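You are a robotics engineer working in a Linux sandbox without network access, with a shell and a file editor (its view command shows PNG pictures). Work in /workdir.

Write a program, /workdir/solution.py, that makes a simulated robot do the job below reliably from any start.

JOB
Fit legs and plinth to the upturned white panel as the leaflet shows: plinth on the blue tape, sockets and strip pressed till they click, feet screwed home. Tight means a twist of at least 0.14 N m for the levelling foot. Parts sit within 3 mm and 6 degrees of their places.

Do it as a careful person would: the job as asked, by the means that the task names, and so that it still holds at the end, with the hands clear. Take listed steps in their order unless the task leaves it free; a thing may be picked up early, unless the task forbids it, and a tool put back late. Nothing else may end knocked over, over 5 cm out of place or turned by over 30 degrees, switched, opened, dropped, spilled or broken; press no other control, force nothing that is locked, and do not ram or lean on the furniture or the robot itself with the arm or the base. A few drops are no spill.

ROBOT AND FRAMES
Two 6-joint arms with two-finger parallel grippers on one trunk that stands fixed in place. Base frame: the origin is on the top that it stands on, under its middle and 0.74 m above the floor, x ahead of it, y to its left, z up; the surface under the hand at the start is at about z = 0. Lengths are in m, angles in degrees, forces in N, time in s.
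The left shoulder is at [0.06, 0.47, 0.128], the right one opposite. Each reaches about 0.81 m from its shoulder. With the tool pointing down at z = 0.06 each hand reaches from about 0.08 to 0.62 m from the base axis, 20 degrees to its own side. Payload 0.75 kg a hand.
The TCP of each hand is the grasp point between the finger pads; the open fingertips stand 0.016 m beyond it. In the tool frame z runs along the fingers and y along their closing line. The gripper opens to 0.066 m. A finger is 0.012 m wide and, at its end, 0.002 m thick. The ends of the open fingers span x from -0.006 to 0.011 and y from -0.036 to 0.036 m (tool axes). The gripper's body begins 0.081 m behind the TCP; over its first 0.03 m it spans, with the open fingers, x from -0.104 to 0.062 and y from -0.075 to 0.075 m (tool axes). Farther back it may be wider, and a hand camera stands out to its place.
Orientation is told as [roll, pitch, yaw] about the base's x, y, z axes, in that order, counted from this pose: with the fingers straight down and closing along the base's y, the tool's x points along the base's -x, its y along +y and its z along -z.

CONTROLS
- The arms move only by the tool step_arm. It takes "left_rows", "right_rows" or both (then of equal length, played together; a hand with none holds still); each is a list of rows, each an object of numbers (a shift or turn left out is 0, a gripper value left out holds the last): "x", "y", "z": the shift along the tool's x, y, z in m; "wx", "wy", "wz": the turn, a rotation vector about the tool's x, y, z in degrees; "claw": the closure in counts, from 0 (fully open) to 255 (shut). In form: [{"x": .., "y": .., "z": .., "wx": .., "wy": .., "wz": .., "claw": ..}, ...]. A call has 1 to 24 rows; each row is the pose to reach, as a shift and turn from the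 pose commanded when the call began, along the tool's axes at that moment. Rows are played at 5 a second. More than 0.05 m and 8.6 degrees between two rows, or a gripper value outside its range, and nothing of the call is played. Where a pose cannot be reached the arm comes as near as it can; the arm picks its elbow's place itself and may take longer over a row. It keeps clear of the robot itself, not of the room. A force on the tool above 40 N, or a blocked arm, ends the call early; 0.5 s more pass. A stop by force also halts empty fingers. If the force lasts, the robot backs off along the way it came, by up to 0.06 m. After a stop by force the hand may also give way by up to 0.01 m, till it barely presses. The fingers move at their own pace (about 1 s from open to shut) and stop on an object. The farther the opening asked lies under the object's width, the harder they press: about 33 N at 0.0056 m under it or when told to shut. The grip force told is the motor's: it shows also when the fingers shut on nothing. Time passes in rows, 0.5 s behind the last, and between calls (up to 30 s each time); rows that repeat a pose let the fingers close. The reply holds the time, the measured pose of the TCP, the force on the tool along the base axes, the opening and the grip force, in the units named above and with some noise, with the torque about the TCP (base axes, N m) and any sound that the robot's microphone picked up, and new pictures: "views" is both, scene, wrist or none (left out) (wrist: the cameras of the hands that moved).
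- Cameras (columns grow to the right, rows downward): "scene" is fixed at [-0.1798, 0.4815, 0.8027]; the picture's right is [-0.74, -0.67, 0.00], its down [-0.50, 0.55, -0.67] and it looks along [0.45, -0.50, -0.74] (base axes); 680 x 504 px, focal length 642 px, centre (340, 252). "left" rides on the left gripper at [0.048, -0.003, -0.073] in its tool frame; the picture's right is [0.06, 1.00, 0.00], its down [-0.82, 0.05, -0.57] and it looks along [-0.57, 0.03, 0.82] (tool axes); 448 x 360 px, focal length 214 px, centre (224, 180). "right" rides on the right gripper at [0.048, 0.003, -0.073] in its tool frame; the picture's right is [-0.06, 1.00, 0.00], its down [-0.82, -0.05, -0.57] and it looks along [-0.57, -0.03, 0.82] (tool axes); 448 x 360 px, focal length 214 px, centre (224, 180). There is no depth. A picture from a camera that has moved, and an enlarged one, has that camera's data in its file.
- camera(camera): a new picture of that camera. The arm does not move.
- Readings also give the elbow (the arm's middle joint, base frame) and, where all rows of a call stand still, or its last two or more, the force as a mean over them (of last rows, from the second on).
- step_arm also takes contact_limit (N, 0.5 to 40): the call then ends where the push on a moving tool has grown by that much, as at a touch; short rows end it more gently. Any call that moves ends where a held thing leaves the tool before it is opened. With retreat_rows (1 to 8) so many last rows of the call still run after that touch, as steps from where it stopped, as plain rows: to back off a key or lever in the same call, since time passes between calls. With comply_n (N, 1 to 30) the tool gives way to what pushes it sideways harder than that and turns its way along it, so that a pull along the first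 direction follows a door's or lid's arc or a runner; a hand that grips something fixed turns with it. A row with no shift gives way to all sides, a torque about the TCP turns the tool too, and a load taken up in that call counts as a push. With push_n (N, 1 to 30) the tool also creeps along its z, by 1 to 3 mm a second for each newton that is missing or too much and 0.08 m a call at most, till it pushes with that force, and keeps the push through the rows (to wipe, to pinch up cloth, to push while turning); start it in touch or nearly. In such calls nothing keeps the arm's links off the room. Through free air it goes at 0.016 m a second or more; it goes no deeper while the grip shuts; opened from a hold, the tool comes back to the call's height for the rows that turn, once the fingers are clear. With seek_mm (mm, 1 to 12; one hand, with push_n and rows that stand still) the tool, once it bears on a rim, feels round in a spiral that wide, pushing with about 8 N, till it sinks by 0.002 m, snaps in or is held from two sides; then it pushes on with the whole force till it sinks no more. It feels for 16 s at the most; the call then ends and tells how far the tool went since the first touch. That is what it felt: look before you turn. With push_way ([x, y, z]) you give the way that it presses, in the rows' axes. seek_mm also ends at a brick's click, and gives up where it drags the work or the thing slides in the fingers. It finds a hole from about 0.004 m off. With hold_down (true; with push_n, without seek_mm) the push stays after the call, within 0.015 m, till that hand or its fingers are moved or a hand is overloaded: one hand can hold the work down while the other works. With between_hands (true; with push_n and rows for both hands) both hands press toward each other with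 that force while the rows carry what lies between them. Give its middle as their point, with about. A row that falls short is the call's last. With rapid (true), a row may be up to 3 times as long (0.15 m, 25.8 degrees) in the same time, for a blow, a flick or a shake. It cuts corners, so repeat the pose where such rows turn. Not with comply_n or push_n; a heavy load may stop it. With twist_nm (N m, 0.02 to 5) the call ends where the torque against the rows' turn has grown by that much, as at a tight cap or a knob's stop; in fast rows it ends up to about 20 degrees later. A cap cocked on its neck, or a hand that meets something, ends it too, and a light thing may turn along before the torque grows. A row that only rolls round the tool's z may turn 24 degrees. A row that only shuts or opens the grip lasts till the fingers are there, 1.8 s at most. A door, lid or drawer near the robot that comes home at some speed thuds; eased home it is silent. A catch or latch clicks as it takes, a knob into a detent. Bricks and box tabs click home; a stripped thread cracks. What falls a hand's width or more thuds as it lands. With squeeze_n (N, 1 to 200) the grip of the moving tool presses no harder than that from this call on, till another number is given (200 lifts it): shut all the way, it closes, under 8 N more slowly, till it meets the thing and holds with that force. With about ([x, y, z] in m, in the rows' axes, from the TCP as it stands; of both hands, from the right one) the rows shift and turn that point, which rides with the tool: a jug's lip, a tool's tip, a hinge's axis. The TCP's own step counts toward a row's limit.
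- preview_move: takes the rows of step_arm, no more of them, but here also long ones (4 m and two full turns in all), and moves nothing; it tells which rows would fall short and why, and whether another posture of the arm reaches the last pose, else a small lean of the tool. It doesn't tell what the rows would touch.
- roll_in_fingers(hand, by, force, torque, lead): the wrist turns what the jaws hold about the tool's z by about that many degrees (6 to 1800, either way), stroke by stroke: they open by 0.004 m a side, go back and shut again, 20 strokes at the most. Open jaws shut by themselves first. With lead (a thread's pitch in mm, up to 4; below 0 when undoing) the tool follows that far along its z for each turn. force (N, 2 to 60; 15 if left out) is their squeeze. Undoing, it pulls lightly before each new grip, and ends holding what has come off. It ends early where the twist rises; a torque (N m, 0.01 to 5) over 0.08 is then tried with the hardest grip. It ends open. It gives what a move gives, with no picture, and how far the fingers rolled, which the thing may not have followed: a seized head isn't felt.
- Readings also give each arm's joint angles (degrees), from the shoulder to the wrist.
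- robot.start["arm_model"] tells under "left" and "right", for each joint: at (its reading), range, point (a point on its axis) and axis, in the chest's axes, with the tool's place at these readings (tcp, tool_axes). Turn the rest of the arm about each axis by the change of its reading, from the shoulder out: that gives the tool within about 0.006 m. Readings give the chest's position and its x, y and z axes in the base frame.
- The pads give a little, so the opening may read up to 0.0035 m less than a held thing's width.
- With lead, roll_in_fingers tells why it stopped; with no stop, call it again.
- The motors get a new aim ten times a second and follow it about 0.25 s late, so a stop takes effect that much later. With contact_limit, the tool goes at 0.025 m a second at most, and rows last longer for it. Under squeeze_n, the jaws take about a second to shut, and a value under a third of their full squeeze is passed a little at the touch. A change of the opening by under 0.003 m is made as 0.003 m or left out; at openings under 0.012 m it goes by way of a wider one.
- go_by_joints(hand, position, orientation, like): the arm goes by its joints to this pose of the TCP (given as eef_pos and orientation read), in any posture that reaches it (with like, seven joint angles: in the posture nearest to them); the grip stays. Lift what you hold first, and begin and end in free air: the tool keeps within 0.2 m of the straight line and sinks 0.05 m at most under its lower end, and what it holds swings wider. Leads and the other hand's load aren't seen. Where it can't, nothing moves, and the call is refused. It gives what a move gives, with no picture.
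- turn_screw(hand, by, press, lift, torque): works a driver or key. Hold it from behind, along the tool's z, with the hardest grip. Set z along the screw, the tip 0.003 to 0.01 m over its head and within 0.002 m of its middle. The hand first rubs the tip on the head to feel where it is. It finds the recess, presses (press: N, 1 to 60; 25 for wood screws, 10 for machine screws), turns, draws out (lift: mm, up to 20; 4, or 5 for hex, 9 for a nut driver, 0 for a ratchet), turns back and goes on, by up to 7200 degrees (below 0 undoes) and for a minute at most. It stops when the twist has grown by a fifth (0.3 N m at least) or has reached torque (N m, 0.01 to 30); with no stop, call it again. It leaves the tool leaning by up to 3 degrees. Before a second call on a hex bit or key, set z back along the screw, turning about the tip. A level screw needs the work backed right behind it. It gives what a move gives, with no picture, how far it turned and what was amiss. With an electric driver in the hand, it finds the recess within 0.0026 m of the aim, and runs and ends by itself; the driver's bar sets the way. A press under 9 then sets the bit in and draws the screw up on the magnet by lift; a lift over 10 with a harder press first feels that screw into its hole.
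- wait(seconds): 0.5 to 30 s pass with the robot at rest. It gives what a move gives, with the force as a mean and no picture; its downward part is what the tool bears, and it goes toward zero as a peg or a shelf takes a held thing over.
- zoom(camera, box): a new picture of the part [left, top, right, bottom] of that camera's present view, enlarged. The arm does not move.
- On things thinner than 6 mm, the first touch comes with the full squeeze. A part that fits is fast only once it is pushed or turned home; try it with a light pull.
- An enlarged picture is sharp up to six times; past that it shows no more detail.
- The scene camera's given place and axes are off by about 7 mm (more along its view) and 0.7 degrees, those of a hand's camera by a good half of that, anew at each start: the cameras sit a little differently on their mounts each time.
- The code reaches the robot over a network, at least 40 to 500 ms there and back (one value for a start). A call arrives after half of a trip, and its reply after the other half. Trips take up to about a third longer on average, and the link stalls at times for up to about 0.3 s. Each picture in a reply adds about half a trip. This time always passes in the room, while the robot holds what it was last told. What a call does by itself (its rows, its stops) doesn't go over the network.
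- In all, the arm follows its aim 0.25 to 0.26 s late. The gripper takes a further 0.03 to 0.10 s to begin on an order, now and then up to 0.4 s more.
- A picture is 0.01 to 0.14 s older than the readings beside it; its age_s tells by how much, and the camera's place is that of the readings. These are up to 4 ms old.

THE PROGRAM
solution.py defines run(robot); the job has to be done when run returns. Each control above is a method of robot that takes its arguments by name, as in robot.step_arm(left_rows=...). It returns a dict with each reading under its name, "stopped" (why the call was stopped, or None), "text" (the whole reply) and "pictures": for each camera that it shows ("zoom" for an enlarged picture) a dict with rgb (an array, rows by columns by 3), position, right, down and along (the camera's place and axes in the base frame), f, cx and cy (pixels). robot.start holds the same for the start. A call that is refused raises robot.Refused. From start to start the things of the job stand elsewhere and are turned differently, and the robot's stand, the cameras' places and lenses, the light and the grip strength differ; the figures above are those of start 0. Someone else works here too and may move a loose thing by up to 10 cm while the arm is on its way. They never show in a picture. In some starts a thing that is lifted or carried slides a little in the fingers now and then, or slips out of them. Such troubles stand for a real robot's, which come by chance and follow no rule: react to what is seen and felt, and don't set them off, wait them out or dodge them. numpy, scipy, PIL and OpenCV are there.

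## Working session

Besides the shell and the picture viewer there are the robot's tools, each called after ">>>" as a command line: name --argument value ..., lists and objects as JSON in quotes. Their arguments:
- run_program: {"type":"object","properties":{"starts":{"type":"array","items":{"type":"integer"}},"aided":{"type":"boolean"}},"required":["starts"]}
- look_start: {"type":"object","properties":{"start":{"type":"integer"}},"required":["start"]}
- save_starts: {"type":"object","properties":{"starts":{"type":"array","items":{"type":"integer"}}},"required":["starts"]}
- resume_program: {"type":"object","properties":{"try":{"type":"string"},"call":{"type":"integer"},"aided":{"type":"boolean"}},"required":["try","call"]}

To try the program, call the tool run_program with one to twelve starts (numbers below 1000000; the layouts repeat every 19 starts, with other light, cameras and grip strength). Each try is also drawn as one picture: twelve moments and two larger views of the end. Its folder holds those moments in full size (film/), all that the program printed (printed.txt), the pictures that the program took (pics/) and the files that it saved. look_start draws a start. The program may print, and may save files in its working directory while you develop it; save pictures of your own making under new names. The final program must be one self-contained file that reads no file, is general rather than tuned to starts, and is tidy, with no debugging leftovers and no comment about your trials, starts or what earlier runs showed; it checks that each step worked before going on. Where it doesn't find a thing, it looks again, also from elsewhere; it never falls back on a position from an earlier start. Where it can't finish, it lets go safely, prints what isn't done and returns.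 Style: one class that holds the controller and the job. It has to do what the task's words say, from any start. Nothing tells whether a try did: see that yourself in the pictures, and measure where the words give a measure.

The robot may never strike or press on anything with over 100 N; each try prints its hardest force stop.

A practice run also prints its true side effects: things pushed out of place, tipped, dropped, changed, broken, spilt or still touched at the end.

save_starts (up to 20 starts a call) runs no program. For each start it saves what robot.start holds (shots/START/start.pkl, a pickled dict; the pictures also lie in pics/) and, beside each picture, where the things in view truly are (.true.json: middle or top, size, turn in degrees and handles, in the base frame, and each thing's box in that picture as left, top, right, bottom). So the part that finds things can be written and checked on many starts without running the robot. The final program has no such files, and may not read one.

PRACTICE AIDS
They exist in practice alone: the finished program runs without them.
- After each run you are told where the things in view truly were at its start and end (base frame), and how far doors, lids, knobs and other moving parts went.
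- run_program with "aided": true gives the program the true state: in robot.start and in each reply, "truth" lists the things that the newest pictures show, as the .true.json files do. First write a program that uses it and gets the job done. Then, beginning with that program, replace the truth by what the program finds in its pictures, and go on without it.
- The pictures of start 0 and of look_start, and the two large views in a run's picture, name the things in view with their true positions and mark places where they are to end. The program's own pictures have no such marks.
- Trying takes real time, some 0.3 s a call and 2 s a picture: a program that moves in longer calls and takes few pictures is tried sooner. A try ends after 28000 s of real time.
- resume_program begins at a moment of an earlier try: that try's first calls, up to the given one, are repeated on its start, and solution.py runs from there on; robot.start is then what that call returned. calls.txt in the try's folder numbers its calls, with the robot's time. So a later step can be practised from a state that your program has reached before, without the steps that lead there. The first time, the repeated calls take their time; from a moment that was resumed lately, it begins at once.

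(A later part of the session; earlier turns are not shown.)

```bash
cd /workdir; ls; wc -l src/*.py; cat mk.py; cat src/x_dev.py src/y_exp.py
```

```text
mk.py
pics
runs
shots
solution.py
src
start0
tmp
  181 src/a_geo.py
  141 src/b_parts.py
  344 src/c_vis.py
   89 src/d_arm.py
  108 src/d_hand.py
   28 src/e_class.py
  177 src/f_0move.py
   98 src/f_1cal.py
  112 src/f_2search.py
   64 src/f_3plan.py
   82 src/f_4pick.py
  208 src/f_5fit.py
  118 src/f_6job.py
  102 src/x_dev.py
    4 src/y_exp.py
 1856 total
import sys,glob,base64,zlib
s=''.join(open(f).read() for f in sorted(glob.glob('/workdir/src/[a-f]_*.py')))
s+=open('/workdir/src/x_dev.py').read()+open('/workdir/src/y_exp.py').read()
if len(sys.argv)>1: s+='\nSTATE=%r\n'%base64.b64encode(zlib.compress(open(sys.argv[1],'rb').read())).decode()
open('/workdir/solution.py','w').write(s); compile(s,'s','exec')


import pickle, base64, zlib, traceback, time, io
np.set_printoptions(precision=1, suppress=True, linewidth=200)
U = np.array([1e3, 1e3, 1e3, 1 / DEG, 1 / DEG, 1 / DEG])
SHARED = {k.name: k for k in KINDS}
SHARED.update({"slot%d_%d" % (i, j): s for i, st in enumerate(STEPS) for j, s in enumerate(st)}, panel=PANEL)


def dumps(x):
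    f = io.BytesIO(); p = pickle.Pickler(f); ids = {id(v): k for k, v in SHARED.items()}
    p.persistent_id = lambda o: ids.get(id(o)); p.dump(x); return f.getvalue()


def loads(b):
    u = pickle.Unpickler(io.BytesIO(b)); u.persistent_load = SHARED.get; return u.load()


class Counter:
    def __init__(s, robot, n):
        s._r, s.n, s.start, s.Refused = robot, n, robot.start, robot.Refused

    def __getattr__(s, name):
        def f(**k):
            s.n += 1
            return getattr(s._r, name)(**k)
        return f


class Dev(Assembler):
    def __init__(s, robot, state=None):
        if state:
            s.__dict__.update(loads(zlib.decompress(base64.b64decode(state))))
            s.robot = Counter(robot, s.n); s.troubles = (RuntimeError, ValueError, robot.Refused)
            for k, v in dict(clicked=False, unsure=False, surveys=1, setbacks=0).items(): s.__dict__.setdefault(k, v)
            if "left_eef_pos" in robot.start: s.read(robot.start)
        else:
            Assembler.__init__(s, Counter(robot, 0))
        s.log, s.views, s.reply, s.truth = [], [], robot.start, {}

    def note(s, what, **k):
        out = []
        for a, v in k.items():
            if isinstance(v, np.ndarray): v = v * U if v.shape == (6,) else v
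            elif isinstance(v, float): v = round(v * 1000, 1) if a in ("width", "h", "gap") else round(v, 2)
            out.append("%s=%s" % (a, v))
        with open("notes.txt", "a") as f: print("[%d %.0fs] %s" % (s.robot.n, s.reply.get("time", 0) or 0, what), *out, file=f)

    def call(s, control, **k):
        stop = Assembler.call(s, control, **k); r = s.reply
        extra = [l for l in r["text"].split("\n") if not l.startswith(("left_", "right_", "time", "chest", "left joints", "right joints"))]
        extra = [l for l in extra if not l.startswith("stops so far")]
        if control == "camera":
            s.truth.update({t["name"]: t for t in r.get("truth") or [] if "centre" in t})
            return stop
        if stop or extra: s.note(control, stop=stop, text=extra)
        s.log.append((s.robot.n, control, k, {a: v for a, v in r.items() if a not in ("pictures", "text", "truth")}, {h: (a.q, a.aim) for h, a in s.arms.items()}))
        return stop

    def make_view(s, arm, picture):
        v = Assembler.make_view(s, arm, picture); v.n = s.robot.n
        v.state = (getattr(s, "panel", None), [(p.kind, p.T, p.slot) for p in s.parts], arm.load and arm.load.kind, arm.grasp)
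        s.views.append(v); return v

    def align(s, arm, goal, point, tol, *a, **k):
        n = s.robot.n
        miss = Assembler.align(s, arm, goal, point, tol, *a, **k)
        if tol < 1: s.note("align", miss=float(miss * 1000), nudges=s.robot.n - n)
        return miss

    def rep(s, w, arm, target):
        s.note(w, at=diff(target, s.held(arm)), F=arm.force, width=arm.width)

    def checkpoint(s):
        s.n = s.robot.n
        d = {k: v for k, v in s.__dict__.items() if k not in ("troubles", "robot", "log", "views", "reply", "truth", "found")}
        open("state_%04d.pkl" % s.n, "wb").write(dumps(d)); s.note("checkpoint")
        s.save()

    def review(s, views):
        for part in s.parts:
            place = s.panel @ part.slot.place
            if part.kind in (PLINTH, GRILLE, STRIP, COLLAR):
                f = best_fit(views, part.kind, place, 4 * part.slot.slack, (3, 2, 1.2, 0.8), s.neighbours(part), 4)
                s.note("review " + part.kind.name, support=f.support, n=f.seen, off=diff(place, f.T))
        P = s.truth.get("slim unit floor panel")
        for name, t in s.truth.items():
            if P and ("plinth" in name and "collar" not in name or "grille" in name):
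                s.note("true " + name, rel=(np.array(t["centre"]) - P["centre"]) @ s.panel[:3, :3] * 1000)

    def save(s):
        for v in s.views: v.smooth = v.light = v.tones = v.clear = None
        open("log.pkl", "wb").write(dumps((s.log, s.views)))


def run(robot):
    s = Dev(robot, globals().get("STATE"))
    try:
        experiment(s)
    except Exception:
        print(traceback.format_exc())
    s.save()


def experiment(s):
    s.work()
```

```bash
cd /workdir; cat src/a_geo.py src/d_arm.py src/d_hand.py
```

```text
"""Builds the legged unit floor: sockets, legs, collars, feet, plinth, grille and strip.

Every part is a small solid model whose edges are fitted to the hand cameras' pictures.
Poses are 4 x 4 matrices in metres; the models are drawn in millimetres.
"""
from itertools import combinations, islice, product
from types import SimpleNamespace as Record

import cv2
import numpy as np
from scipy.optimize import least_squares
from scipy.spatial import ConvexHull
from scipy.spatial.transform import Rotation

MM = 1e-3
DEG = np.pi / 180
UP = np.array([0.0, 0.0, 1.0])


# ---------------------------------------------------------------- poses

def rot(axis, angle):
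    """Rotation matrices about the coordinate axis 0, 1 or 2."""
    angle = np.asarray(angle, float)
    i, j = (axis + 1) % 3, (axis + 2) % 3
    R = np.zeros(angle.shape + (3, 3))
    R[..., axis, axis] = 1
    R[..., i, i] = R[..., j, j] = np.cos(angle)
    R[..., j, i], R[..., i, j] = np.sin(angle), -np.sin(angle)
    return R


def pose(position=(0, 0, 0), R=np.eye(3)):
    position = np.asarray(position, float)
    T = np.zeros(np.broadcast_shapes(position.shape[:-1], R.shape[:-2]) + (4, 4))
    T[..., :3, :3], T[..., :3, 3], T[..., 3, 3] = R, position, 1
    return T


def inv(T):
    R = np.swapaxes(T[..., :3, :3], -1, -2)
    return pose(-(R @ T[..., :3, 3:])[..., 0], R)


def apply(T, points):
    return points @ np.swapaxes(T[..., :3, :3], -1, -2) + T[..., None, :3, 3]


def bump(T, step):
    """T moved by a shift and a rotation vector in its own axes."""
    return T @ pose(step[:3], Rotation.from_rotvec(step[3:]).as_matrix())


def diff(A, B):
    """The step that bumps A into B."""
    D = inv(A) @ B
    return np.r_[D[:3, 3], Rotation.from_matrix(D[:3, :3]).as_rotvec()]


def lifted(T, height):
    return pose(height * UP) @ T


def backed(T, distance):
    """A tool pose drawn back along its fingers."""
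    return T @ pose(-distance * UP)


def upright(T):
    """T with only its turn about the vertical kept."""
    return pose(T[:3, 3], rot(2, np.arctan2(T[1, 0], T[0, 0])))


def spread(shift, turn):
    """Standard deviations of a pose, from millimetres and degrees."""
    return np.r_[np.ones(3) * shift * MM, np.ones(3) * turn * DEG]


def moved_spread(T, sigma):
    """The covariance in a frame, from standard deviations in another that lies at T in it."""
    R = T[:3, :3]
    lever = np.block([[R, np.cross(T[:3, 3], R.T).T], [0 * R, R]]) * sigma
    return lever @ lever.T


def unit(v):
    return v / np.maximum(np.linalg.norm(v, axis=-1, keepdims=True), 1e-12)


# ---------------------------------------------------------------- solids

def box(xs, ys, zs):
    return np.array(list(product(xs, ys, zs)), float)


def lathe(profile, centre=(0, 0), sides=16):
    """A round block from (radius, height) pairs."""
    angles = np.arange(sides) * 2 * np.pi / sides
    return np.array([(centre[0] + r * np.cos(a), centre[1] + r * np.sin(a), z)
                     for a in angles for r, z in profile])


def frame(profile):
    """The four mitred walls of a square tube, from (half width, height) pairs."""
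    wall = np.array([(side * r, r, z) for r, z in profile for side in (-1, 1)], float)
    return [wall @ rot(2, k * np.pi / 2) for k in range(4)]


def stroke(a, b, step, normal=UP, depth=0.0, smooth=False, rounding=0.0):
    """Edge samples from a to b: point, tangent, outward normal, depth under the skin, smooth, radius."""
    a, b = np.array(a, float), np.array(b, float)
    count = min(int(np.ceil(np.linalg.norm(b - a) / step)), 40)
    return [np.r_[(a + (b - a) * (i + 0.5) / count) * MM, unit(b - a), normal, depth * MM, smooth, rounding * MM]
            for i in range(count)]


def circle(centre, radius, z, depth=0.0, sides=12):
    corners = lathe([(radius / np.cos(np.pi / sides), z)], centre, sides)
    return [sample for a, b in zip(corners, np.roll(corners, 1, axis=0))
            for sample in stroke(a, b, 99, depth=depth)]


def solid(blocks, marks=(), step=2.5, rounding=0.0):
    """A union of convex blocks, with the edges of its surface and the marks drawn on it.

    rounding is the radius of the square outer edges, for all blocks or for each.
    """
    hulls = [ConvexHull(block) for block in blocks]
    planes = [np.unique(hull.equations.round(6), axis=0) * [1, 1, 1, MM] for hull in hulls]
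    edges = []
    for hull, radius in zip(hulls, np.broadcast_to(rounding, len(hulls))):
        for i, j in ((i, j) for i, row in enumerate(hull.neighbors) for j in row if i < j):
            first, second = hull.equations[[i, j], :3]
            if first @ second < 0.999:
                a, b = hull.points[np.intersect1d(hull.simplices[i], hull.simplices[j])]
                outer = abs(first @ second) < 0.1 and (first + second)[:2] @ (a + b)[:2] > 0
                edges += stroke(a, b, step, unit(first + second), 0, first @ second > 0.85, radius * outer)
    edges = np.array(edges)
    across = np.cross(edges[:, 3:6], edges[:, 6:9])
    buried = 0
    for angle in (np.arange(32) + 0.37) * np.pi / 16:
        probes = edges[:, :3] + 0.2 * MM * (np.cos(angle) * edges[:, 6:9] + np.sin(angle) * across)
        buried = buried + np.any([(probes @ P[:, :3].T + P[:, 3]).max(1) < 0 for P in planes], 0)
    edges = edges[(buried != 16) & (buried != 32)]
    edges = edges[np.unique(edges[:, :3].round(4), axis=0, return_index=True)[1]]
    corners = np.vstack(blocks) * MM
    return Record(blocks=[block * MM for block in blocks], planes=planes, corners=corners,
                  edges=np.vstack([edges, *marks]), middle=(corners.min(0) + corners.max(0)) / 2,
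                  radius=np.linalg.norm(np.ptp(corners, axis=0)) / 2)


def union(placed):
    """One solid from pairs of a solid and its pose."""
    edges = [np.c_[apply(T, shape.edges[:, :3]), shape.edges[:, 3:6] @ T[:3, :3].T,
                   shape.edges[:, 6:9] @ T[:3, :3].T, shape.edges[:, 9:]] for shape, T in placed]
    return Record(edges=np.vstack(edges), planes=[P @ inv(T) for shape, T in placed for P in shape.planes])


def hidden(shape, T, eye, points, margin=0.0):
    """Which points the shape at pose T hides from the eye."""
    to_shape = inv(T)
    eye = apply(to_shape, eye[None])[0]
    rays = apply(to_shape, points) - eye
    result = np.zeros(len(points), bool)
    for P in shape.planes:
        slope = rays @ P[:, :3].T
        cut = (margin - P[:, :3] @ eye - P[:, 3]) / np.where(slope == 0, 1e-12, slope)
        result |= np.where(slope < 0, cut, 0).max(1) < np.where(slope >= 0, cut, 1).min(1).clip(max=1)
    return result


def top_height(shape, T, spots, margin=0.0):
    """Height of the shape's upper side over spots (x, y); -inf beside it."""
    top = np.full(spots.shape[:-1], -np.inf)
    for P in shape.planes:
        P = P @ inv(T)
        rise = np.where(np.abs(P[:, 2]) < 1e-6, 1e-6, P[:, 2])
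        z = (margin - P[:, 3] - spots @ P[:, :2].T) / rise
        high, low = z[..., rise > 0].min(-1), z[..., rise < 0].max(-1)
        top = np.maximum(top, np.where(high >= low, high, -np.inf))
    return top


# ---------------------------------------------------------------- arms

JOINTS = [0, 1, 3, 4, 5, 6]
FLIP = np.diag([-1.0, 1.0, -1.0])
FLANGE = rot(1, np.pi / 2)
STIFFNESS = np.array([43, 250, 227, 10, 37, 13])


def make_arm(start, name):
    """Link lengths of an arm from its given model; the left arm's joints are mirrored."""
    model = start["arm_model"][name]
    points, at = np.array(model["point"]), np.radians(model["at"])
    mirror, upper = model["axis"][0][2], points[3] - points[1]
    return Record(
        name=name, side=np.sign(points[1, 1]), signs=np.array([mirror, 1, 1, mirror, 1, mirror]),
        shoulder=points[1] + start["chest position"][2] * UP, upper=np.linalg.norm(upper),
        bend=np.arctan2(upper @ rot(2, mirror * at[0])[:, 0], upper[2]) - at[1],
        fore=np.linalg.norm(points[5] - points[3]), hand=np.linalg.norm(model["tcp"] - points[5]),
        limits=np.radians(model["range"])[JOINTS], offset=np.zeros(6), base=np.eye(4),
        errors=np.zeros(18), lead=np.zeros((2, 6)), aim=None, load=None, grasp=None)


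def forward(arm, q):
    """Tool poses for joint angles."""
    q = np.moveaxis(np.asarray(q), -1, 0)
    waist = rot(2, q[0])
    forearm = waist @ rot(1, q[1] + q[2] - np.pi / 2)
    R = forearm @ rot(0, q[3]) @ rot(1, q[4]) @ rot(0, q[5]) @ FLANGE
    return pose(arm.shoulder + arm.upper * (waist @ rot(1, q[1] + arm.bend))[..., 2]
                + arm.fore * forearm[..., 0] + arm.hand * R[..., 2], R)


def inverse(arm, T):
    """Joint angles, elbow up, for tool poses; NaN where they are out of reach."""
    wrist = T[..., :3, 3] - arm.hand * T[..., :3, 2] - arm.shoulder
    reach = np.linalg.norm(wrist, axis=-1)
    cosine = (reach ** 2 - arm.upper ** 2 - arm.fore ** 2) / (2 * arm.upper * arm.fore)
    elbow = np.arccos(np.where(np.abs(cosine) <= 1, cosine, np.nan))
    q1, q3 = np.arctan2(wrist[..., 1], wrist[..., 0]), elbow + arm.bend
    q2 = (np.arccos(wrist[..., 2] / reach) - arm.bend
          - np.arctan2(arm.fore * np.sin(elbow), arm.upper + arm.fore * np.cos(elbow)))
    forearm = rot(2, q1) @ rot(1, q2 + q3 - np.pi / 2)
    W = np.swapaxes(forearm, -1, -2) @ T[..., :3, :3] @ FLANGE.T
    return np.stack([q1, q2, q3, np.arctan2(W[..., 1, 0], -W[..., 2, 0]),
                     np.arccos(np.clip(W[..., 0, 0], -1, 1)),
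                     np.arctan2(W[..., 0, 1], W[..., 0, 2])], -1)


def tool_at(arm, q):
    """Where the tool truly is at these joint readings."""
    return arm.base @ forward(arm, q + arm.offset)


def joints_for(arm, T):
    """The joint readings at which the tool is truly at T."""
    return inverse(arm, inv(arm.base) @ T) - arm.offset


def jacobian(arm, q):
    """Tool shift and turn, in base axes, for each radian of each joint."""
    T, nudged = forward(arm, q), forward(arm, q + 1e-5 * np.eye(6))
    turns = Rotation.from_matrix(nudged[:, :3, :3] @ T[:3, :3].T).as_rotvec()
    return np.c_[nudged[:, :3, 3] - T[:3, 3], turns].T / 1e-5


def friction(arm, q):
    """How far each joint hangs past its aim, and the half width of its dead band."""
    out = np.linalg.norm(forward(arm, q)[..., :2, 3] - arm.shoulder[:2], axis=-1)[..., None]
    sag = np.array([0, 0, 0.3, 0, 0.03, 0]) + out * [0, 2.8, 0, 0, 0, 0]
    band = np.array([0.18, 0.45, 0.4, 0.2, 0.33, 0.1]) + out * [0, 1.4, 0, 0, 0, 0]
    return sag * DEG, band * DEG


def tool_pose(position, yaw=0.0, pitch=0.0, roll=0.0):
    """A downward tool whose camera looks toward yaw, leaned forward and sideways (degrees)."""
    return pose(position, rot(2, yaw * DEG) @ rot(1, -pitch * DEG) @ rot(0, roll * DEG) @ FLIP)


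def rest_pose(arm):
    return tool_pose((0.26, 0.47 * arm.side, 0.27))


SURVEY = [(0.17, 0.30, 0.27, 0, 0, 0), (0.35, 0.30, 0.27, 0, 0, 0), (0.34, 0.42, 0.28, -90, 0, 0),
          (0.33, 0.27, 0.28, -90, 0, 0), (0.30, 0.08, 0.24, -90, 0, 0), (0.28, 0.04, 0.22, 0, 0, 0),
          (0.29, 0.06, 0.16, -40, 20, 0), (0.30, 0.02, 0.17, 20, -10, -25), (0.36, 0.08, 0.17, 90, 0, 0),
          (0.34, 0.06, 0.17, 180, 0, 20), (0.24, 0.20, 0.24, 170, 0, 0), (0.33, 0.26, 0.28, 90, 0, 0),
          (0.34, 0.39, 0.30, 90, 0, 0)]


# ---------------------------------------------------------------- grasps and clearance

FULL_OPENING = 66 * MM
PLAY, LIFT = 12 * MM, 30 * MM
DETOUR_COST, PATIENCE = 5, 12
PINCH = np.array([3.3, 0, 9]) * MM
MAP_LOW, MAP_CELL, MAP_SHAPE = np.array([-0.3, -0.9]), 2 * MM, (600, 900)
MARGINS = (1.2, 6, 12, 22)


def skin(block, step):
    """Points on a convex block's surface, about step apart."""
    hull, points = ConvexHull(block), []
    for corners in hull.points[hull.simplices]:
        n = int(np.ptp(corners, axis=0).max() / step) + 1
        points += [np.array([i, j, n - i - j]) @ corners / n for i in range(n + 1) for j in range(n + 1 - i)]
    points = np.array(points)
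    return np.vstack([block, points[np.unique(np.rint(points / step), axis=0, return_index=True)[1]]])


def hand_points():
    """The shut hand's surface in tool axes, and which way each point goes as it opens."""
    tip = np.vstack([box((-1.7, 8.3), (0, 1.5), (16,)), box((-9.5, 12.5), (2, 10), (-4,))])
    fingers = np.vstack([skin(tip * MM, 5 * MM)] + [skin(block, 14 * MM) for block in finger_blocks(0)[1::2]])
    body = [box((-22, 22), (-40, 40), (-78, -56)), box((-24, 24), (-78, 78), (-95, -72)),
            box((40, 66), (-22, 22), (-110, -75)), box((-113, -24), (-30, 30), (-135, -105))]
    body = np.vstack([skin(block * MM, 18 * MM) for block in body])
    return (np.vstack([fingers, fingers * [1, -1, 1], body]),
            np.repeat([0.5, -0.5, 0], [len(fingers), len(fingers), len(body)])[:, None] * [0, 1, 0])


HAND, HAND_SLIDE = hand_points()


def add_grasps(kind, holds, pinch=PINCH):
    """Tool poses in the part's frame, all round each hold: (pinch point, closing axis, width, cost)."""
    grasps = []
    for point, axis, width, cost in holds:
        for side, angle in product((1, -1), np.arange(0, 360, 7.5)):
            closing = side * unit(np.array(axis, float))
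            across = np.array([1.0, 0, 0]) if axis[2] else np.cross(closing, -UP)
            R = np.c_[across, closing, np.cross(across, closing)] @ rot(1, angle * DEG)
            T = pose(np.array(point) * MM, R) @ pose(-pinch)
            points = apply(T, HAND + HAND_SLIDE * (width + 8) * MM)
            if all((points @ P[:, :3].T + P[:, 3]).max(1).min() > 1.5 * MM for P in kind.planes):
                grasps.append((T, width * MM, cost))
    kind.grasps, kind.widths, kind.grasp_costs = (np.array(column) for column in zip(*grasps))
    kind.skin = skin(kind.corners, 12 * MM)


X, Y = (1, 0, 0), (0, 1, 0)
add_grasps(SOCKET, [((0, 0, 18), X, 36, 0), ((0, 0, 18), Y, 36, 0.5)])
add_grasps(LEG, [((0, 0, z), axis, 24, cost) for axis in (X, Y) for z, cost in ((60, 0), (38, 1.5), (15, 1))])
add_grasps(COLLAR, [((0, 0, 11), X, 36, 0)])
add_grasps(FOOT, [((0, 0, 11), rot(2, yaw * DEG)[0], 42, 0) for yaw in range(0, 180, 30)], 9 * MM * UP)
add_grasps(PLINTH, [((0, 0, 26), Y, 16, 0)] + [((x, 0, 72), Y, 16, 6) for x in (-62, 62)])
add_grasps(GRILLE, [((0, 0, 36), Y, 17, 0), ((0, 0, 9), Y, 17, 2)])
add_grasps(STRIP, [((0, 0, 9), Y, 21, 0)])


def height_maps(things):
    """The room's height over each cell, grown by each of the margins."""
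    heights = np.zeros(MAP_SHAPE, np.float32)
    for thing in things:
        corners = (apply(thing.T, thing.kind.corners)[:, :2] - MAP_LOW) / MAP_CELL
        low, high = np.clip([corners.min(0), corners.max(0) + 2], 0, MAP_SHAPE).astype(int)
        patch = np.s_[low[0]:high[0], low[1]:high[1]]
        spots = np.moveaxis(np.mgrid[patch], 0, -1) * MAP_CELL + MAP_LOW
        heights[patch] = np.maximum(heights[patch], top_height(thing.kind, thing.T, spots))
    sizes = [2 * int(np.ceil(margin * MM / MAP_CELL)) + 1 for margin in MARGINS]
    return np.array([cv2.dilate(heights, cv2.getStructuringElement(cv2.MORPH_ELLIPSE, (size, size)))
                     + margin * MM for size, margin in zip(sizes, MARGINS)])


def headroom(heights, points):
    """How far points lie above a height map."""
    i, j = np.moveaxis(np.rint((points[..., :2] - MAP_LOW) / MAP_CELL).astype(int), -1, 0)
    return points[..., 2] - heights[i.clip(0, MAP_SHAPE[0] - 1), j.clip(0, MAP_SHAPE[1] - 1)]


def strain(arm, q, margin=4):
    """A cost for postures near a limit or near full stretch; inf within the margin (degrees) of them."""
    room = np.minimum(q - arm.limits[:, 0], arm.limits[:, 1] - q).min(-1) / DEG
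    bent = (q[..., 2] - arm.bend) / DEG
    cost = (0.3 * (q[..., 5] / np.pi) ** 2 + 0.3 * (q[..., 3] / (45 * DEG)) ** 2
            + np.maximum(0, 1 - room / 15) + 2 * np.maximum(0, 1 - bent / 35) ** 2)
    return np.where((room > margin) & (bent > 3 * margin), cost, np.inf)


def grasp_costs(arm, kind, poses, lift, maps):
    """How awkward each grasp is on a part at each pose, from which it has to rise by lift."""
    tools = poses[:, None] @ kind.grasps
    lean = np.arccos(np.clip(-tools[..., 2, 2], -1, 1)) / DEG
    costs = np.full(lean.shape, np.inf)
    i, j = np.nonzero(lean < 56)
    tools = tools[i, j]
    cost = (lean[i, j] / 22) ** 2 + (tools[:, 2, 1] / 0.3) ** 2 + np.max(
        [strain(arm, joints_for(arm, T)) for T in (tools, lifted(tools, lift), backed(tools, 40 * MM))], 0)
    for k in np.array_split(np.flatnonzero(np.isfinite(cost)), len(i) // 2000 + 1):
        points = apply(tools[k], HAND + HAND_SLIDE * (kind.widths[j[k]] + PLAY)[:, None, None])
        upper = points[:, HAND[:, 2] < -20 * MM]
        blocked = (headroom(maps[0], points).min(1) < 0) | (headroom(maps[1], upper).min(1) < 0)
        tight = (1.0 * (headroom(maps[2], upper).min(1) < 0) + 0.4 * (headroom(maps[3], upper).min(1) < 0)
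                 + 0.7 * (headroom(maps[1], points).min(1) < -6 * MM))
        costs[i[k], j[k]] = np.where(blocked, np.inf, cost[k] + tight)
    return costs + kind.grasp_costs / 2
```

```bash
cd /workdir; cat src/e_class.py src/f_0move.py
```

```text
class Assembler:
    """The controller of both arms, and the job."""

    def __init__(self, robot):
        self.robot, self.troubles = robot, (RuntimeError, ValueError, robot.Refused)
        self.arms = {name: make_arm(robot.start, name) for name in ("left", "right")}
        self.read(robot.start)
        for name, arm in self.arms.items():
            picture = robot.start["pictures"][name]
            axes = Rotation.from_matrix(np.c_[picture["right"], picture["down"], picture["along"]])
            camera = pose(picture["position"], axes.as_matrix())
            arm.given_mount = arm.mount = inv(forward(arm, arm.q)) @ camera
        self.panel, self.furniture, self.parts, self.bare_spots = None, [], [], None
        self.reply, self.clicked, self.unsure, self.surveys, self.setbacks = robot.start, False, True, 0, 0

    def read(self, reply):
        """Takes each arm's joint angles from a reply, sharpened by its tool pose."""
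        weights = np.array([8, 8, 8, 1, 1, 1.0])
        for name, arm in self.arms.items():
            q = np.radians(reply[name + "_joint angles"])[JOINTS] * arm.signs
            turn = Rotation.from_euler("xyz", reply[name + "_orientation"], degrees=True)
            T, J = forward(arm, q), jacobian(arm, q) * weights[:, None]
            miss = np.r_[reply[name + "_eef_pos"] - T[:3, 3],
                         Rotation.from_matrix(turn.as_matrix() @ FLIP @ T[:3, :3].T).as_rotvec()]
            arm.q = q + np.linalg.solve(J.T @ J + np.eye(6), J.T @ (weights * miss))
            arm.width, arm.force = reply[name + "_grip_width"], np.array(reply[name + "_contact_force"])

    def call(self, control, **arguments):
        """Uses a control, and returns why it was stopped, if it was."""
        self.reply = getattr(self.robot, control)(**arguments)
        if "left_eef_pos" in self.reply:
            self.read(self.reply)
        self.clicked |= any(sound in line for line in self.reply["text"].splitlines()
                            if line.startswith("heard") for sound in ("snap", "click"))
        return self.reply.get("stopped")

    # ------------------------------------------------------------ moving

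    def jump(self, arm, q):
        """Goes to joint angles outright, after which the pose that rows count from is known."""
        arm.aim = q - friction(arm, q)[0]
        T = forward(arm, arm.aim)
        angles = Rotation.from_matrix(T[:3, :3] @ FLIP).as_euler("xyz", degrees=True)
        self.call("go_by_joints", hand=arm.name, position=T[:3, 3].tolist(), orientation=angles.tolist(),
                  like=np.insert(arm.aim * arm.signs / DEG, 2, 0).tolist())

    def play(self, arm, aims, opening=None, **options):
        """Plays joint aims as rows, halving the steps that are too long for one."""
        claw = {} if opening is None else {"claw": 255 * float(np.clip(1 - opening / FULL_OPENING, 0, 1))}
        aims = list(aims)
        while aims:
            start, last, rows = forward(arm, arm.aim), np.zeros(6), []
            while aims and len(rows) < 24 and np.linalg.norm(last[3:]) < 150:
                row = (diff(start, forward(arm, aims[0])) / [1, 1, 1, DEG, DEG, DEG]).round(7)
                turn = 8.4 if row[:5].any() or last[:5].any() else 23
                if np.linalg.norm((row - last)[:3]) > 0.048 or np.linalg.norm((row - last)[3:]) > turn:
                    aims.insert(0, (arm.aim + aims[0]) / 2)
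                else:
                    arm.aim, last = aims.pop(0), row
                    rows.append(dict(zip(("x", "y", "z", "wx", "wy", "wz"), row.tolist()), **claw))
            stop = self.call("step_arm", **{arm.name + "_rows": rows}, **options)
            if stop:
                self.jump(arm, arm.q)
            if arm.load and arm.width < arm.grip - 4 * MM:
                self.forget(arm.load)
                part, arm.load = arm.load, None
                raise RuntimeError("the %s slipped out of the fingers" % part.kind.name)
            if stop:
                return stop
        return None

    def follow(self, arm, path, opening=None, **options):
        """Moves through joint angles, leading each joint by its friction, and then lets it rest."""
        path = np.array(path)
        sag, band = friction(arm, path)
        lead = band * np.clip(np.diff(np.vstack([arm.q, path]), axis=0) * len(path) / (0.2 * DEG), -1, 1)
        aims = path - sag + lead
        return self.play(arm, [*aims, aims[-1], aims[-1] - lead[-1]], opening, **options)

    def tool(self, arm):
        return tool_at(arm, arm.q)

    def glide(self, arm, goal, opening=None, pace=12 * MM, **options):
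        """Moves the tool in a straight line, slowing toward its end."""
        start = self.tool(arm)
        step = diff(start, goal)
        count = int(max(np.linalg.norm(step[:3]) / pace, np.linalg.norm(step[3:]) / (6 * DEG)) * 1.5) + 1
        shares = 1 - np.linspace(1, 0, count + 1)[1:] ** 1.5
        path = joints_for(arm, np.array([bump(start, share * step) for share in shares]))
        if not np.isfinite(path).all() or np.abs(np.diff(np.vstack([arm.q, path]), axis=0)).max() > 1:
            raise RuntimeError("a pose is out of the %s arm's reach" % arm.name)
        return self.follow(arm, path, opening, **options)

    def align(self, arm, goal, point, tolerance, reach=0.02, sinking=False):
        """Nudges the tool till a point on it, and things within reach of that, are on their goal.

        Every joint that moves scatters a little while the others stick, so as few as possible move.
        If sinking, the shoulder's turn that follows is reckoned in. Returns the miss that is left.
        """
        weights = np.array([1, 1, 1 if sinking else 0.5, 0.04, 0.04, reach])
        free = [1] if sinking else []
        choices = [list(joints) for n in range(1, 5)
                   for joints in combinations(sorted(set(range(6)) - set(free)), n)]
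        for attempt in range(9):
            now = self.tool(arm) @ pose(point)
            error = weights * np.kron(np.eye(2), now[:3, :3]).dot(diff(now, goal @ pose(point)))
            J = jacobian(arm, arm.q + arm.offset)
            J[:3] += np.cross(J[3:].T, now[:3, :3] @ point).T
            J *= weights[:, None]

            def outcome(joints):
                turns = np.linalg.lstsq(J[:, joints + free], error, rcond=None)[0]
                left = ((error - J[:, joints + free] @ turns) ** 2).sum()
                return left + ((J[:, joints] * 0.05 * DEG) ** 2).sum(), joints, turns[:len(joints)]

            miss = np.sqrt(outcome([])[0])
            if miss < tolerance * MM * (1 + 0.1 * attempt) or attempt == 8:
                return miss
            _, joints, turns = min(map(outcome, choices), key=lambda result: result[0])
            self.nudge(arm, joints, turns)

    def nudge(self, arm, joints, turns):
        """Turns some joints a little, and learns from that how far they must be led."""
        start, (sag, band), way = arm.q, friction(arm, arm.q), (turns > 0).astype(int)
        rest = start - sag
        rest[joints] += turns
        push = rest.copy()
        push[joints] += np.sign(turns) * (band[joints] + arm.lead[way, joints])
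        self.play(arm, [push, push, rest])
        gone = (arm.q - start)[joints] * np.sign(turns)
        arm.lead[way, joints] += np.clip(0.4 * (np.abs(turns) - gone), -0.1 * DEG, 0.1 * DEG)
        arm.lead[way, joints] += 0.04 * DEG * (gone < 0.03 * DEG)

    def sink(self, arm, distance):
        """Lowers the tool by the shoulder alone, on an arc from which it cannot stray."""
        start, (sag, band), shoulder = arm.q, friction(arm, arm.q), np.eye(6)[1]
        turn = -distance / jacobian(arm, start)[2, 1]
        aims = [start - sag + shoulder * (np.sign(turn) * (band + 0.2 * DEG) + share * turn)
                for share in np.r_[np.linspace(0, 1, 2 + int(min(abs(distance) / (2 * MM), 5))), 1, 1]]
        return self.play(arm, aims + [start - sag + shoulder * turn])

    def route(self, arm, goal, heights):
        """Joint angles along a way that clears a height map: up, across, and down again."""
        if arm.load:
            points = np.vstack([HAND + HAND_SLIDE * arm.width, apply(inv(arm.grasp), arm.load.kind.skin)])
        else:
            points = HAND + HAND_SLIDE * FULL_OPENING

        def line(a, b):
            step = diff(forward(arm, a), forward(arm, b))
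            count = max(np.linalg.norm(step[:3]) / 0.01, np.abs(b - a).max() / (2 * DEG))
            return np.linspace(a, b, int(count) + 2)

        def clear(a, b):
            return headroom(heights, apply(tool_at(arm, line(a, b)), points)).min() > 0

        def rises(q):
            swung = [q - np.eye(6)[1] * angle * DEG for angle in (0, 2, 4, 7, 10, 14, 19, 25)]
            straight = [joints_for(arm, lifted(tool_at(arm, q), height)) for height in (0.03, 0.06, 0.09, 0.13)]
            return [up for up in swung + [up for up in straight if np.isfinite(strain(arm, up))] if clear(up, up)]

        def length(way):
            return sum(np.abs((b - a) * [2, 4, 2, 1, 1, 0.7]).max() for a, b in zip(way, way[1:]))

        rng = np.random.default_rng(0)
        vias = [joints_for(arm, tool_pose(rng.uniform((0.15, -0.4, 0.18), (0.4, 0.4, 0.33)),
                                          rng.uniform(-180, 180))) for _ in range(80)]
        vias = [q for q in vias if np.isfinite(strain(arm, q))]
        ends = list(product(rises(arm.q), rises(goal)))
        ways = sorted(([arm.q, a, b, goal] for a, b in ends), key=length)
        ways += sorted(([arm.q, a, via, b, goal] for a, b in ends[::3] for via in vias), key=length)[:300]
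        for way in ways:
            if all(clear(a, b) for a, b in zip(way[1:-2], way[2:-1])):
                fine = np.vstack([line(a, b)[1:] for a, b in zip(way, way[1:]) if (a != b).any()])
                return [*fine[3:-4:4], *fine[-4::2][:2], goal]
        return None

    def travel(self, arm, *goals, opening=None, above=0.0):
        """Takes a hand to the first tool pose that it has a clear way to, or above it by the shoulder's swing.

        Where it can, it keeps higher than any part stands, since one may have been moved.
        """
        maps = self.maps(arm.load)
        targets = [q - np.eye(6)[1] * above / abs(jacobian(arm, q)[2, 1])
                   for q in joints_for(arm, np.array(goals)) if np.isfinite(strain(arm, q, 1))]
        paths = (self.route(arm, target, heights)
                 for target, heights in product(targets, (np.maximum(maps[3], 0.115), maps[3], maps[2])))
        path = next(filter(None, paths), None)
        if not path:
            raise RuntimeError("the %s arm has no clear way" % arm.name)
        if self.follow(arm, path, opening):
            raise RuntimeError("the %s arm was stopped on its way" % arm.name)

    def park(self, arm):
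        """Takes a hand out of the other's way, high over its own side."""
        if not self.furniture:
            self.jump(arm, inverse(arm, rest_pose(arm)))
        elif np.linalg.norm(diff(self.tool(arm), rest_pose(arm))[:3]) > 0.03:
            self.travel(arm, rest_pose(arm))

    def maps(self, without=None):
        things = self.furniture + [part for part in self.parts if part is not without]
        return height_maps(things + [make_part(PANEL, self.panel)])
```

```bash
cd /workdir; cat src/f_1cal.py src/f_2search.py src/f_3plan.py
```

```text
    # ------------------------------------------------------------ pictures and calibration

    def make_view(self, arm, picture):
        axes = Rotation.from_matrix(np.c_[picture["right"], picture["down"], picture["along"]])
        camera = pose(picture["position"], axes.as_matrix())
        view = Record(arm=arm, q=inverse(arm, camera @ inv(arm.given_mount)), width=arm.width,
                      f=picture["f"], centre=np.array([picture["cx"], picture["cy"]]) - 0.5)
        develop(view, picture["rgb"])
        self.pose_view(view)
        view.clear = finger_mask(view)
        return view

    @staticmethod
    def pose_view(view):
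        view.tool = tool_at(view.arm, view.q)
        view.T = view.tool @ view.arm.mount

    def find_fingers(self, arm, views):
        """Places the camera on the hand by the fingers, which are dark in all its pictures."""
        still = Record(**vars(views[0]))
        still.T, still.clear = arm.given_mount, np.ones_like(still.clear)
        still.light = np.percentile([view.light for view in views], 70, axis=0).astype(np.float32)
        outline, light = finger_outline(still.width), np.log(still.light.max(2) + 0.02) / 2
        points, normals = outline.edges[:, :3], outline.edges[:, 6:9]

        def contrast(poses):
            outside, inside = (sample(light, project(still, apply(poses, points + d * normals))[0])
                               for d in (1.2 * MM, -1.2 * MM))
            return np.clip(outside - inside, -0.6, 0.6).sum(1)

        shifts = pose(np.array(list(product(np.arange(-15, 15.1, 1.25), repeat=3))) * MM)
        shift = shifts[np.concatenate([contrast(some) for some in np.array_split(shifts, 16)]).argmax()]
        found = fit([still], outline, shift, spread(3, 0.3), (1.5, 1, 0.7))
        arm.mount = arm.seen_mount = inv(found.T) @ arm.given_mount
        for view in views:
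            self.pose_view(view)
            view.clear = finger_mask(view)
        arm.colours = colour_scale(views)

    def find_panel(self, views):
        """The panel's rough pose, and its edges in each picture that shows it well."""
        poses = pose((0.32, 0, PANEL_TOP)) @ planar_steps(0.15, 0.015, range(0, 180, 8))
        rough = poses[sum(whiteness(view, poses) for view in views).argmax()]
        poses = rough @ planar_steps(0.048, 0.006, range(-10, 11, 2))
        poses = np.vstack([lifted(poses, height * MM) for height in (0, 12, -12, 24, -24)])
        turn = pose((0, 18 * MM, 0), rot(2, np.pi))
        sightings = ([], [])
        for view in views:
            scores = whiteness(view, poses)
            if scores.max() > 30:
                for found, T in zip(sightings, (poses[scores.argmax()], poses[scores.argmax()] @ turn)):
                    found.append((view, best_fit([view], PANEL, T, np.diag(spread(8, 2) ** 2), (8, 6, 4, 3, 2), (), 4)))
        best = int(np.argmax([sum(f.support * f.seen for _, f in found) for found in sightings]))
        return (rough, rough @ turn)[best], [find_edges(view, PANEL, found.T, 2 * MM, ())
                                            for view, found in sightings[best] if found.support > 0.5]

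    def adjust(self, matches, blur):
        """Joint offsets, camera mounts, arm bases and the panel's pose that best explain the matched edges."""
        panel, arms = self.panel, list(self.arms.values())
        scale = np.r_[np.full(6, 2 * DEG), spread(0.7, 0.4), spread(3, 0.4)]

        def misses(x):
            self.panel = bump(panel, np.r_[x[:2] * MM, 0, 0, 0, x[2] * DEG])
            for arm, own in zip(arms, x[3:].reshape(2, -1) * scale):
                arm.errors, arm.offset, arm.mount = own, own[:6], bump(arm.seen_mount, own[6:12])
                arm.base = bump(pose(arm.shoulder), own[12:]) @ pose(-arm.shoulder)
            result = [x[3:]]
            for m in matches:
                self.pose_view(m.view)
                pixels = project(m.view, apply(self.panel, m.points))[0]
                miss = ((m.found - pixels) * m.across).sum(1) / blur
                result.append(0.3 * np.sign(miss) * np.sqrt(m.weight * np.log1p(miss ** 2)))
            return np.concatenate(result)

        now = np.concatenate([np.zeros(3)] + [arm.errors / scale for arm in arms])
        misses(least_squares(misses, now, max_nfev=12).x)

    def calibrate(self, views):
        """Works out from the pictures of the panel where the hands truly are."""
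        for arm in self.arms.values():
            arm.errors, arm.offset, arm.base = np.zeros(18), np.zeros(6), np.eye(4)
            self.find_fingers(arm, [view for view in views if view.arm is arm])
        self.panel, matches = self.find_panel(views)
        matches = [m for m in matches if m]
        if any(sum(m.view.arm is arm for m in matches) < 3 for arm in self.arms.values()):
            raise RuntimeError("the panel was not found")
        for blur in (8, 2):
            self.adjust(matches, blur)
        for reach in (3, 1.5):
            for view in views:
                self.pose_view(view)
            matches = [find_edges(view, PANEL, self.panel, reach * MM, ()) for view in views]
            self.adjust([m for m in matches if m], reach / 2)
        for view in views:
            self.pose_view(view)
        if fit(views, PANEL, self.panel, spread(1, 0.2), (1.5,)).support < 0.45:
            raise RuntimeError("the pictures of the panel do not agree")

    # ------------------------------------------------------------ finding the parts

    def look(self, arm):
        """A new picture from a hand's camera."""
        self.call("camera", camera=arm.name)
        return self.make_view(arm, self.reply["pictures"][arm.name])

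    def survey(self):
        """Pictures of the whole table from both hands, each time from other places."""
        scatter = min(self.surveys, 1) * np.array([0.02, 0.02, 0, 12, 0, 0])
        rng, views = np.random.default_rng(self.surveys), []
        self.surveys += 1
        for arm in self.arms.values():
            self.park(arm)
        for arm in self.arms.values():
            for x, y, z, yaw, pitch, roll in SURVEY + scatter * rng.uniform(-1, 1, np.shape(SURVEY)):
                goal = tool_pose((x, y * arm.side, z), yaw * arm.side, pitch, roll * arm.side)
                if not self.furniture and np.isfinite(strain(arm, inverse(arm, goal), 0)):
                    self.jump(arm, inverse(arm, goal))
                    self.call("wait", seconds=0.5)
                    views.append(self.look(arm))
                elif self.furniture and z > 0.2 and np.isfinite(strain(arm, joints_for(arm, goal))):
                    self.travel(arm, goal, opening=FULL_OPENING)
                    views.append(self.look(arm))
            self.park(arm)
        return views

    def find_room(self, grid):
        """Notes what stands on the table for good, and where the table is bare."""
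        self.furniture = find_furniture(grid, self.panel) + self.robot_body()
        bare = cv2.erode(np.uint8(grid.votes["table"][0] > 20), np.ones((19, 19)))
        self.bare_spots = grid.cells[::5, ::5][bare[::5, ::5] > 0]

    def track_panel(self, views):
        """Finds the panel anew, which may have been pushed along the table."""
        def measure(T):
            others = [(part.kind, T @ inv(self.panel) @ part.T) for part in self.parts
                      if part.slot and part.kind is not SOCKET]
            return fit(views, self.assembly(), T, spread((5, 5, 0.5), (0.1, 0.1, 2)), (6, 4, 2.5, 1.5), others)

        poses = self.panel @ planar_steps(0.12, 0.008, range(-30, 31, 4))
        rough = poses[sum(whiteness(view, poses) for view in views).argmax()]
        found = max(measure(self.panel), measure(rough), key=lambda found: found.support)
        self.note("track", support=found.support, n=found.seen, off=diff(self.panel, found.T)) #DEV
        if found.support < 0.4:
            raise RuntimeError("the panel was not found")
        self.shift_panel(found.T)

    def take_stock(self, slots):
        """Finds the panel and all loose parts, which may also be lying in one of the slots."""
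        views = self.survey()
        if self.furniture:
            self.track_panel(views)
        else:
            self.calibrate(views)
        grid = gather(views)
        if not self.furniture:
            self.find_room(grid)
        hints = [part for part in self.parts if not part.slot]
        hints += [make_part(slot.kind, lifted(self.panel @ slot.place, THREAD * (slot.kind is FOOT))) for slot in slots]
        self.parts = [part for part in self.parts if part.slot]
        for kind in KINDS:
            self.search(views, grid, kind, [hint for hint in hints if hint.kind is kind])
        self.note("parts", n=len(self.parts), p=" ".join("%s %.2f" % (p.kind.name, p.merit) for p in self.parts if not p.slot)) #DEV

    def forget(self, part):
        self.parts = [other for other in self.parts if other is not part]

    def has_room(self, part):
        """Whether a loose part can be where it seems: at a slot of its kind, or clear of all that is built."""
        built = [make_part(PANEL, self.panel)] + [other for other in self.parts if other.slot]
        slots = [slot for step in STEPS for slot in self.vacant(step) if slot.kind is part.kind]
        return self.near_slot(part, slots, 0.1) or not any(overlap(part, other) for other in built)

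    def search(self, views, grid, kind, hints):
        """Adds the missing parts of a kind that the pictures show, at the hints or anywhere else."""
        missing = kind.count - sum(part.kind is kind for part in self.parts)
        if missing == 0:
            return
        free, floor = grid.seen > 0.05, top_height(PANEL, self.panel, grid.cells).clip(0)
        for thing in self.furniture:
            if thing.kind.corners[:, 2].max() > 2 * TRAY_TOP:
                free &= np.isinf(top_height(thing.kind, thing.T, grid.cells, 12 * MM))
            else:
                floor = np.maximum(floor, top_height(thing.kind, thing.T, grid.cells))
        guesses = (make_part(kind, T) for T in propose(grid, kind, free, floor))
        guesses = (guess for guess in guesses
                   if self.has_room(guess) and not any(overlap(guess, part) for part in self.parts))
        others = [(part.kind, part.T) for part in self.parts]
        found = [examine(views, kind, guess.T, others) for guess in [*hints, *islice(guesses, 10 + 6 * missing)]]
        for _ in range(missing):
            taken = [part for part in self.parts if part.kind is kind or not part.slot]
            found = sorted((part for part in found if not any(overlap(part, other) for other in taken)),
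                           key=lambda part: -part.merit)
            rivals = [part for part in found if part is found[0] or overlap(part, found[0])][:3]
            polished = list(filter(self.has_room, (polish(views, part, others) for part in rivals)))
            if all(part.merit < GOOD_FIT for part in polished):
                rivals = [part for part in found if not overlap(part, found[0])][:3]
                polished += filter(self.has_room, (polish(views, part, others) for part in rivals))
            best = best_part(polished)
            if best and best.merit > 0.45:
                self.parts.append(best)
            else:
                found = found[1:]

    def robot_body(self):
        """The trunk's pole and the arms' bases."""
        blocks = [lathe([(62, 0), (62, 600)], (20, 0), 8)]
        blocks += [lathe([(105, 0), (105, 20), (70, 170)], arm.shoulder[:2] / MM, 8)
                   for arm in self.arms.values()]
        return [make_part(solid([block], step=999), np.eye(4)) for block in blocks]

    # ------------------------------------------------------------ planning

    def near_slot(self, part, slots, height):
        """The slot in which a loose part stands, or over which it stands by less than height."""
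        for slot in slots:
            offset = inv(self.panel @ slot.place) @ part.T
            if np.linalg.norm(offset[:2, 3]) < 0.3 * part.kind.radius and -5 * MM < offset[2, 3] < height \
                    and offset[2, 2] > 0.9:
                return slot
        return None

    def stopovers(self, kind, maps):
        """Resting poses on free, flat spots where a part can be set down to be taken anew."""
        on_panel = apply(self.panel, box(range(-100, 101, 20), range(-100, 101, 20), (0,)) * MM)
        spots = np.vstack([on_panel, np.c_[self.bare_spots, 0 * self.bare_spots[:, 0]]])
        spots = spots[np.abs(headroom(maps[3], spots) + MARGINS[3] * MM) < MM]
        chosen = []
        for spot in spots[np.argsort(np.linalg.norm((spots - self.panel[:3, 3]) * [1, 1, 0], axis=1))]:
            if len(chosen) < 16 and all(np.linalg.norm(spot - other) > 0.035 for other in chosen):
                chosen.append(spot)
        yaw, poses = np.arctan2(self.panel[1, 0], self.panel[0, 0]), []
        for rest in kind.rests:
            turns = np.arange(0, 360 / turns_alike(kind, rest), 30) * DEG + yaw
            for spot, turn in product(chosen, turns):
                T = pose(spot, rot(2, turn)) @ rest
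                points = apply(T, kind.skin)
                level = abs(points[:, 2].min() - spot[2]) < MM
                points[:, 2] = spot[2] + MARGINS[1] * MM
                if level and np.abs(headroom(maps[1], points)).max() < MM:
                    poses.append(T)
        return np.array(poses).reshape(-1, 4, 4)

    def moves_for(self, part, slots, detour):
        """The first moves that take a part to one of the slots, by way of stopovers if detour."""
        kind, maps, arms = part.kind, self.maps(part), list(self.arms.values())
        lift = max(LIFT, slots[0].rise) if self.near_slot(part, slots, 0.1) else LIFT
        targets = np.vstack([self.panel @ slot.place @ kind.symmetries for slot in slots])
        owners = [slot for slot in slots for _ in kind.symmetries]
        costs = np.array([grasp_costs(arm, kind, targets, slots[0].rise, maps) for arm in arms])
        if detour:
            stops = self.stopovers(kind, maps)
            there = np.array([grasp_costs(arm, kind, stops, LIFT, maps) for arm in arms])
            onward = costs.min(1)
            for _ in range(3):
                remaining = (there + onward[:, None]).min((0, 2))[:, None] + DETOUR_COST
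                onward = np.minimum(onward, (there + remaining).min(1))
            costs = np.hstack([costs, there + remaining])
            targets, owners = np.vstack([targets, stops]), owners + [None] * len(stops)
        costs += 4 * np.linalg.norm(targets[:, :2, 3] - part.T[:2, 3], axis=1)[:, None]
        costs = costs + np.array([grasp_costs(arm, kind, part.T[None], lift, maps) for arm in arms])
        costs += np.random.default_rng(self.surveys).random((2, 1, len(kind.grasps))) * min(self.setbacks, 3)
        return [Record(cost=costs[a, t, g], arm=arms[a], part=part, grasp=kind.grasps[g], width=kind.widths[g],
                       lift=lift, target=targets[t], slot=owners[t], turn=kind.symmetries[t % len(kind.symmetries)])
                for a, t, g in zip(*np.unravel_index(np.argsort(costs, axis=None)[:3], costs.shape))
                if np.isfinite(costs[a, t, g])]

    def next_move(self, slots):
        """The cheapest move toward filling one of the slots."""
        parts = [part for part in self.parts if part.kind is slots[0].kind and not part.slot]
        moves = [move for part in parts for move in self.moves_for(part, slots, False)]
        if not any(move.cost < DETOUR_COST for move in moves):
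            moves = [move for part in parts for move in self.moves_for(part, slots, True)]
        return min(moves, key=lambda move: move.cost, default=None)
```

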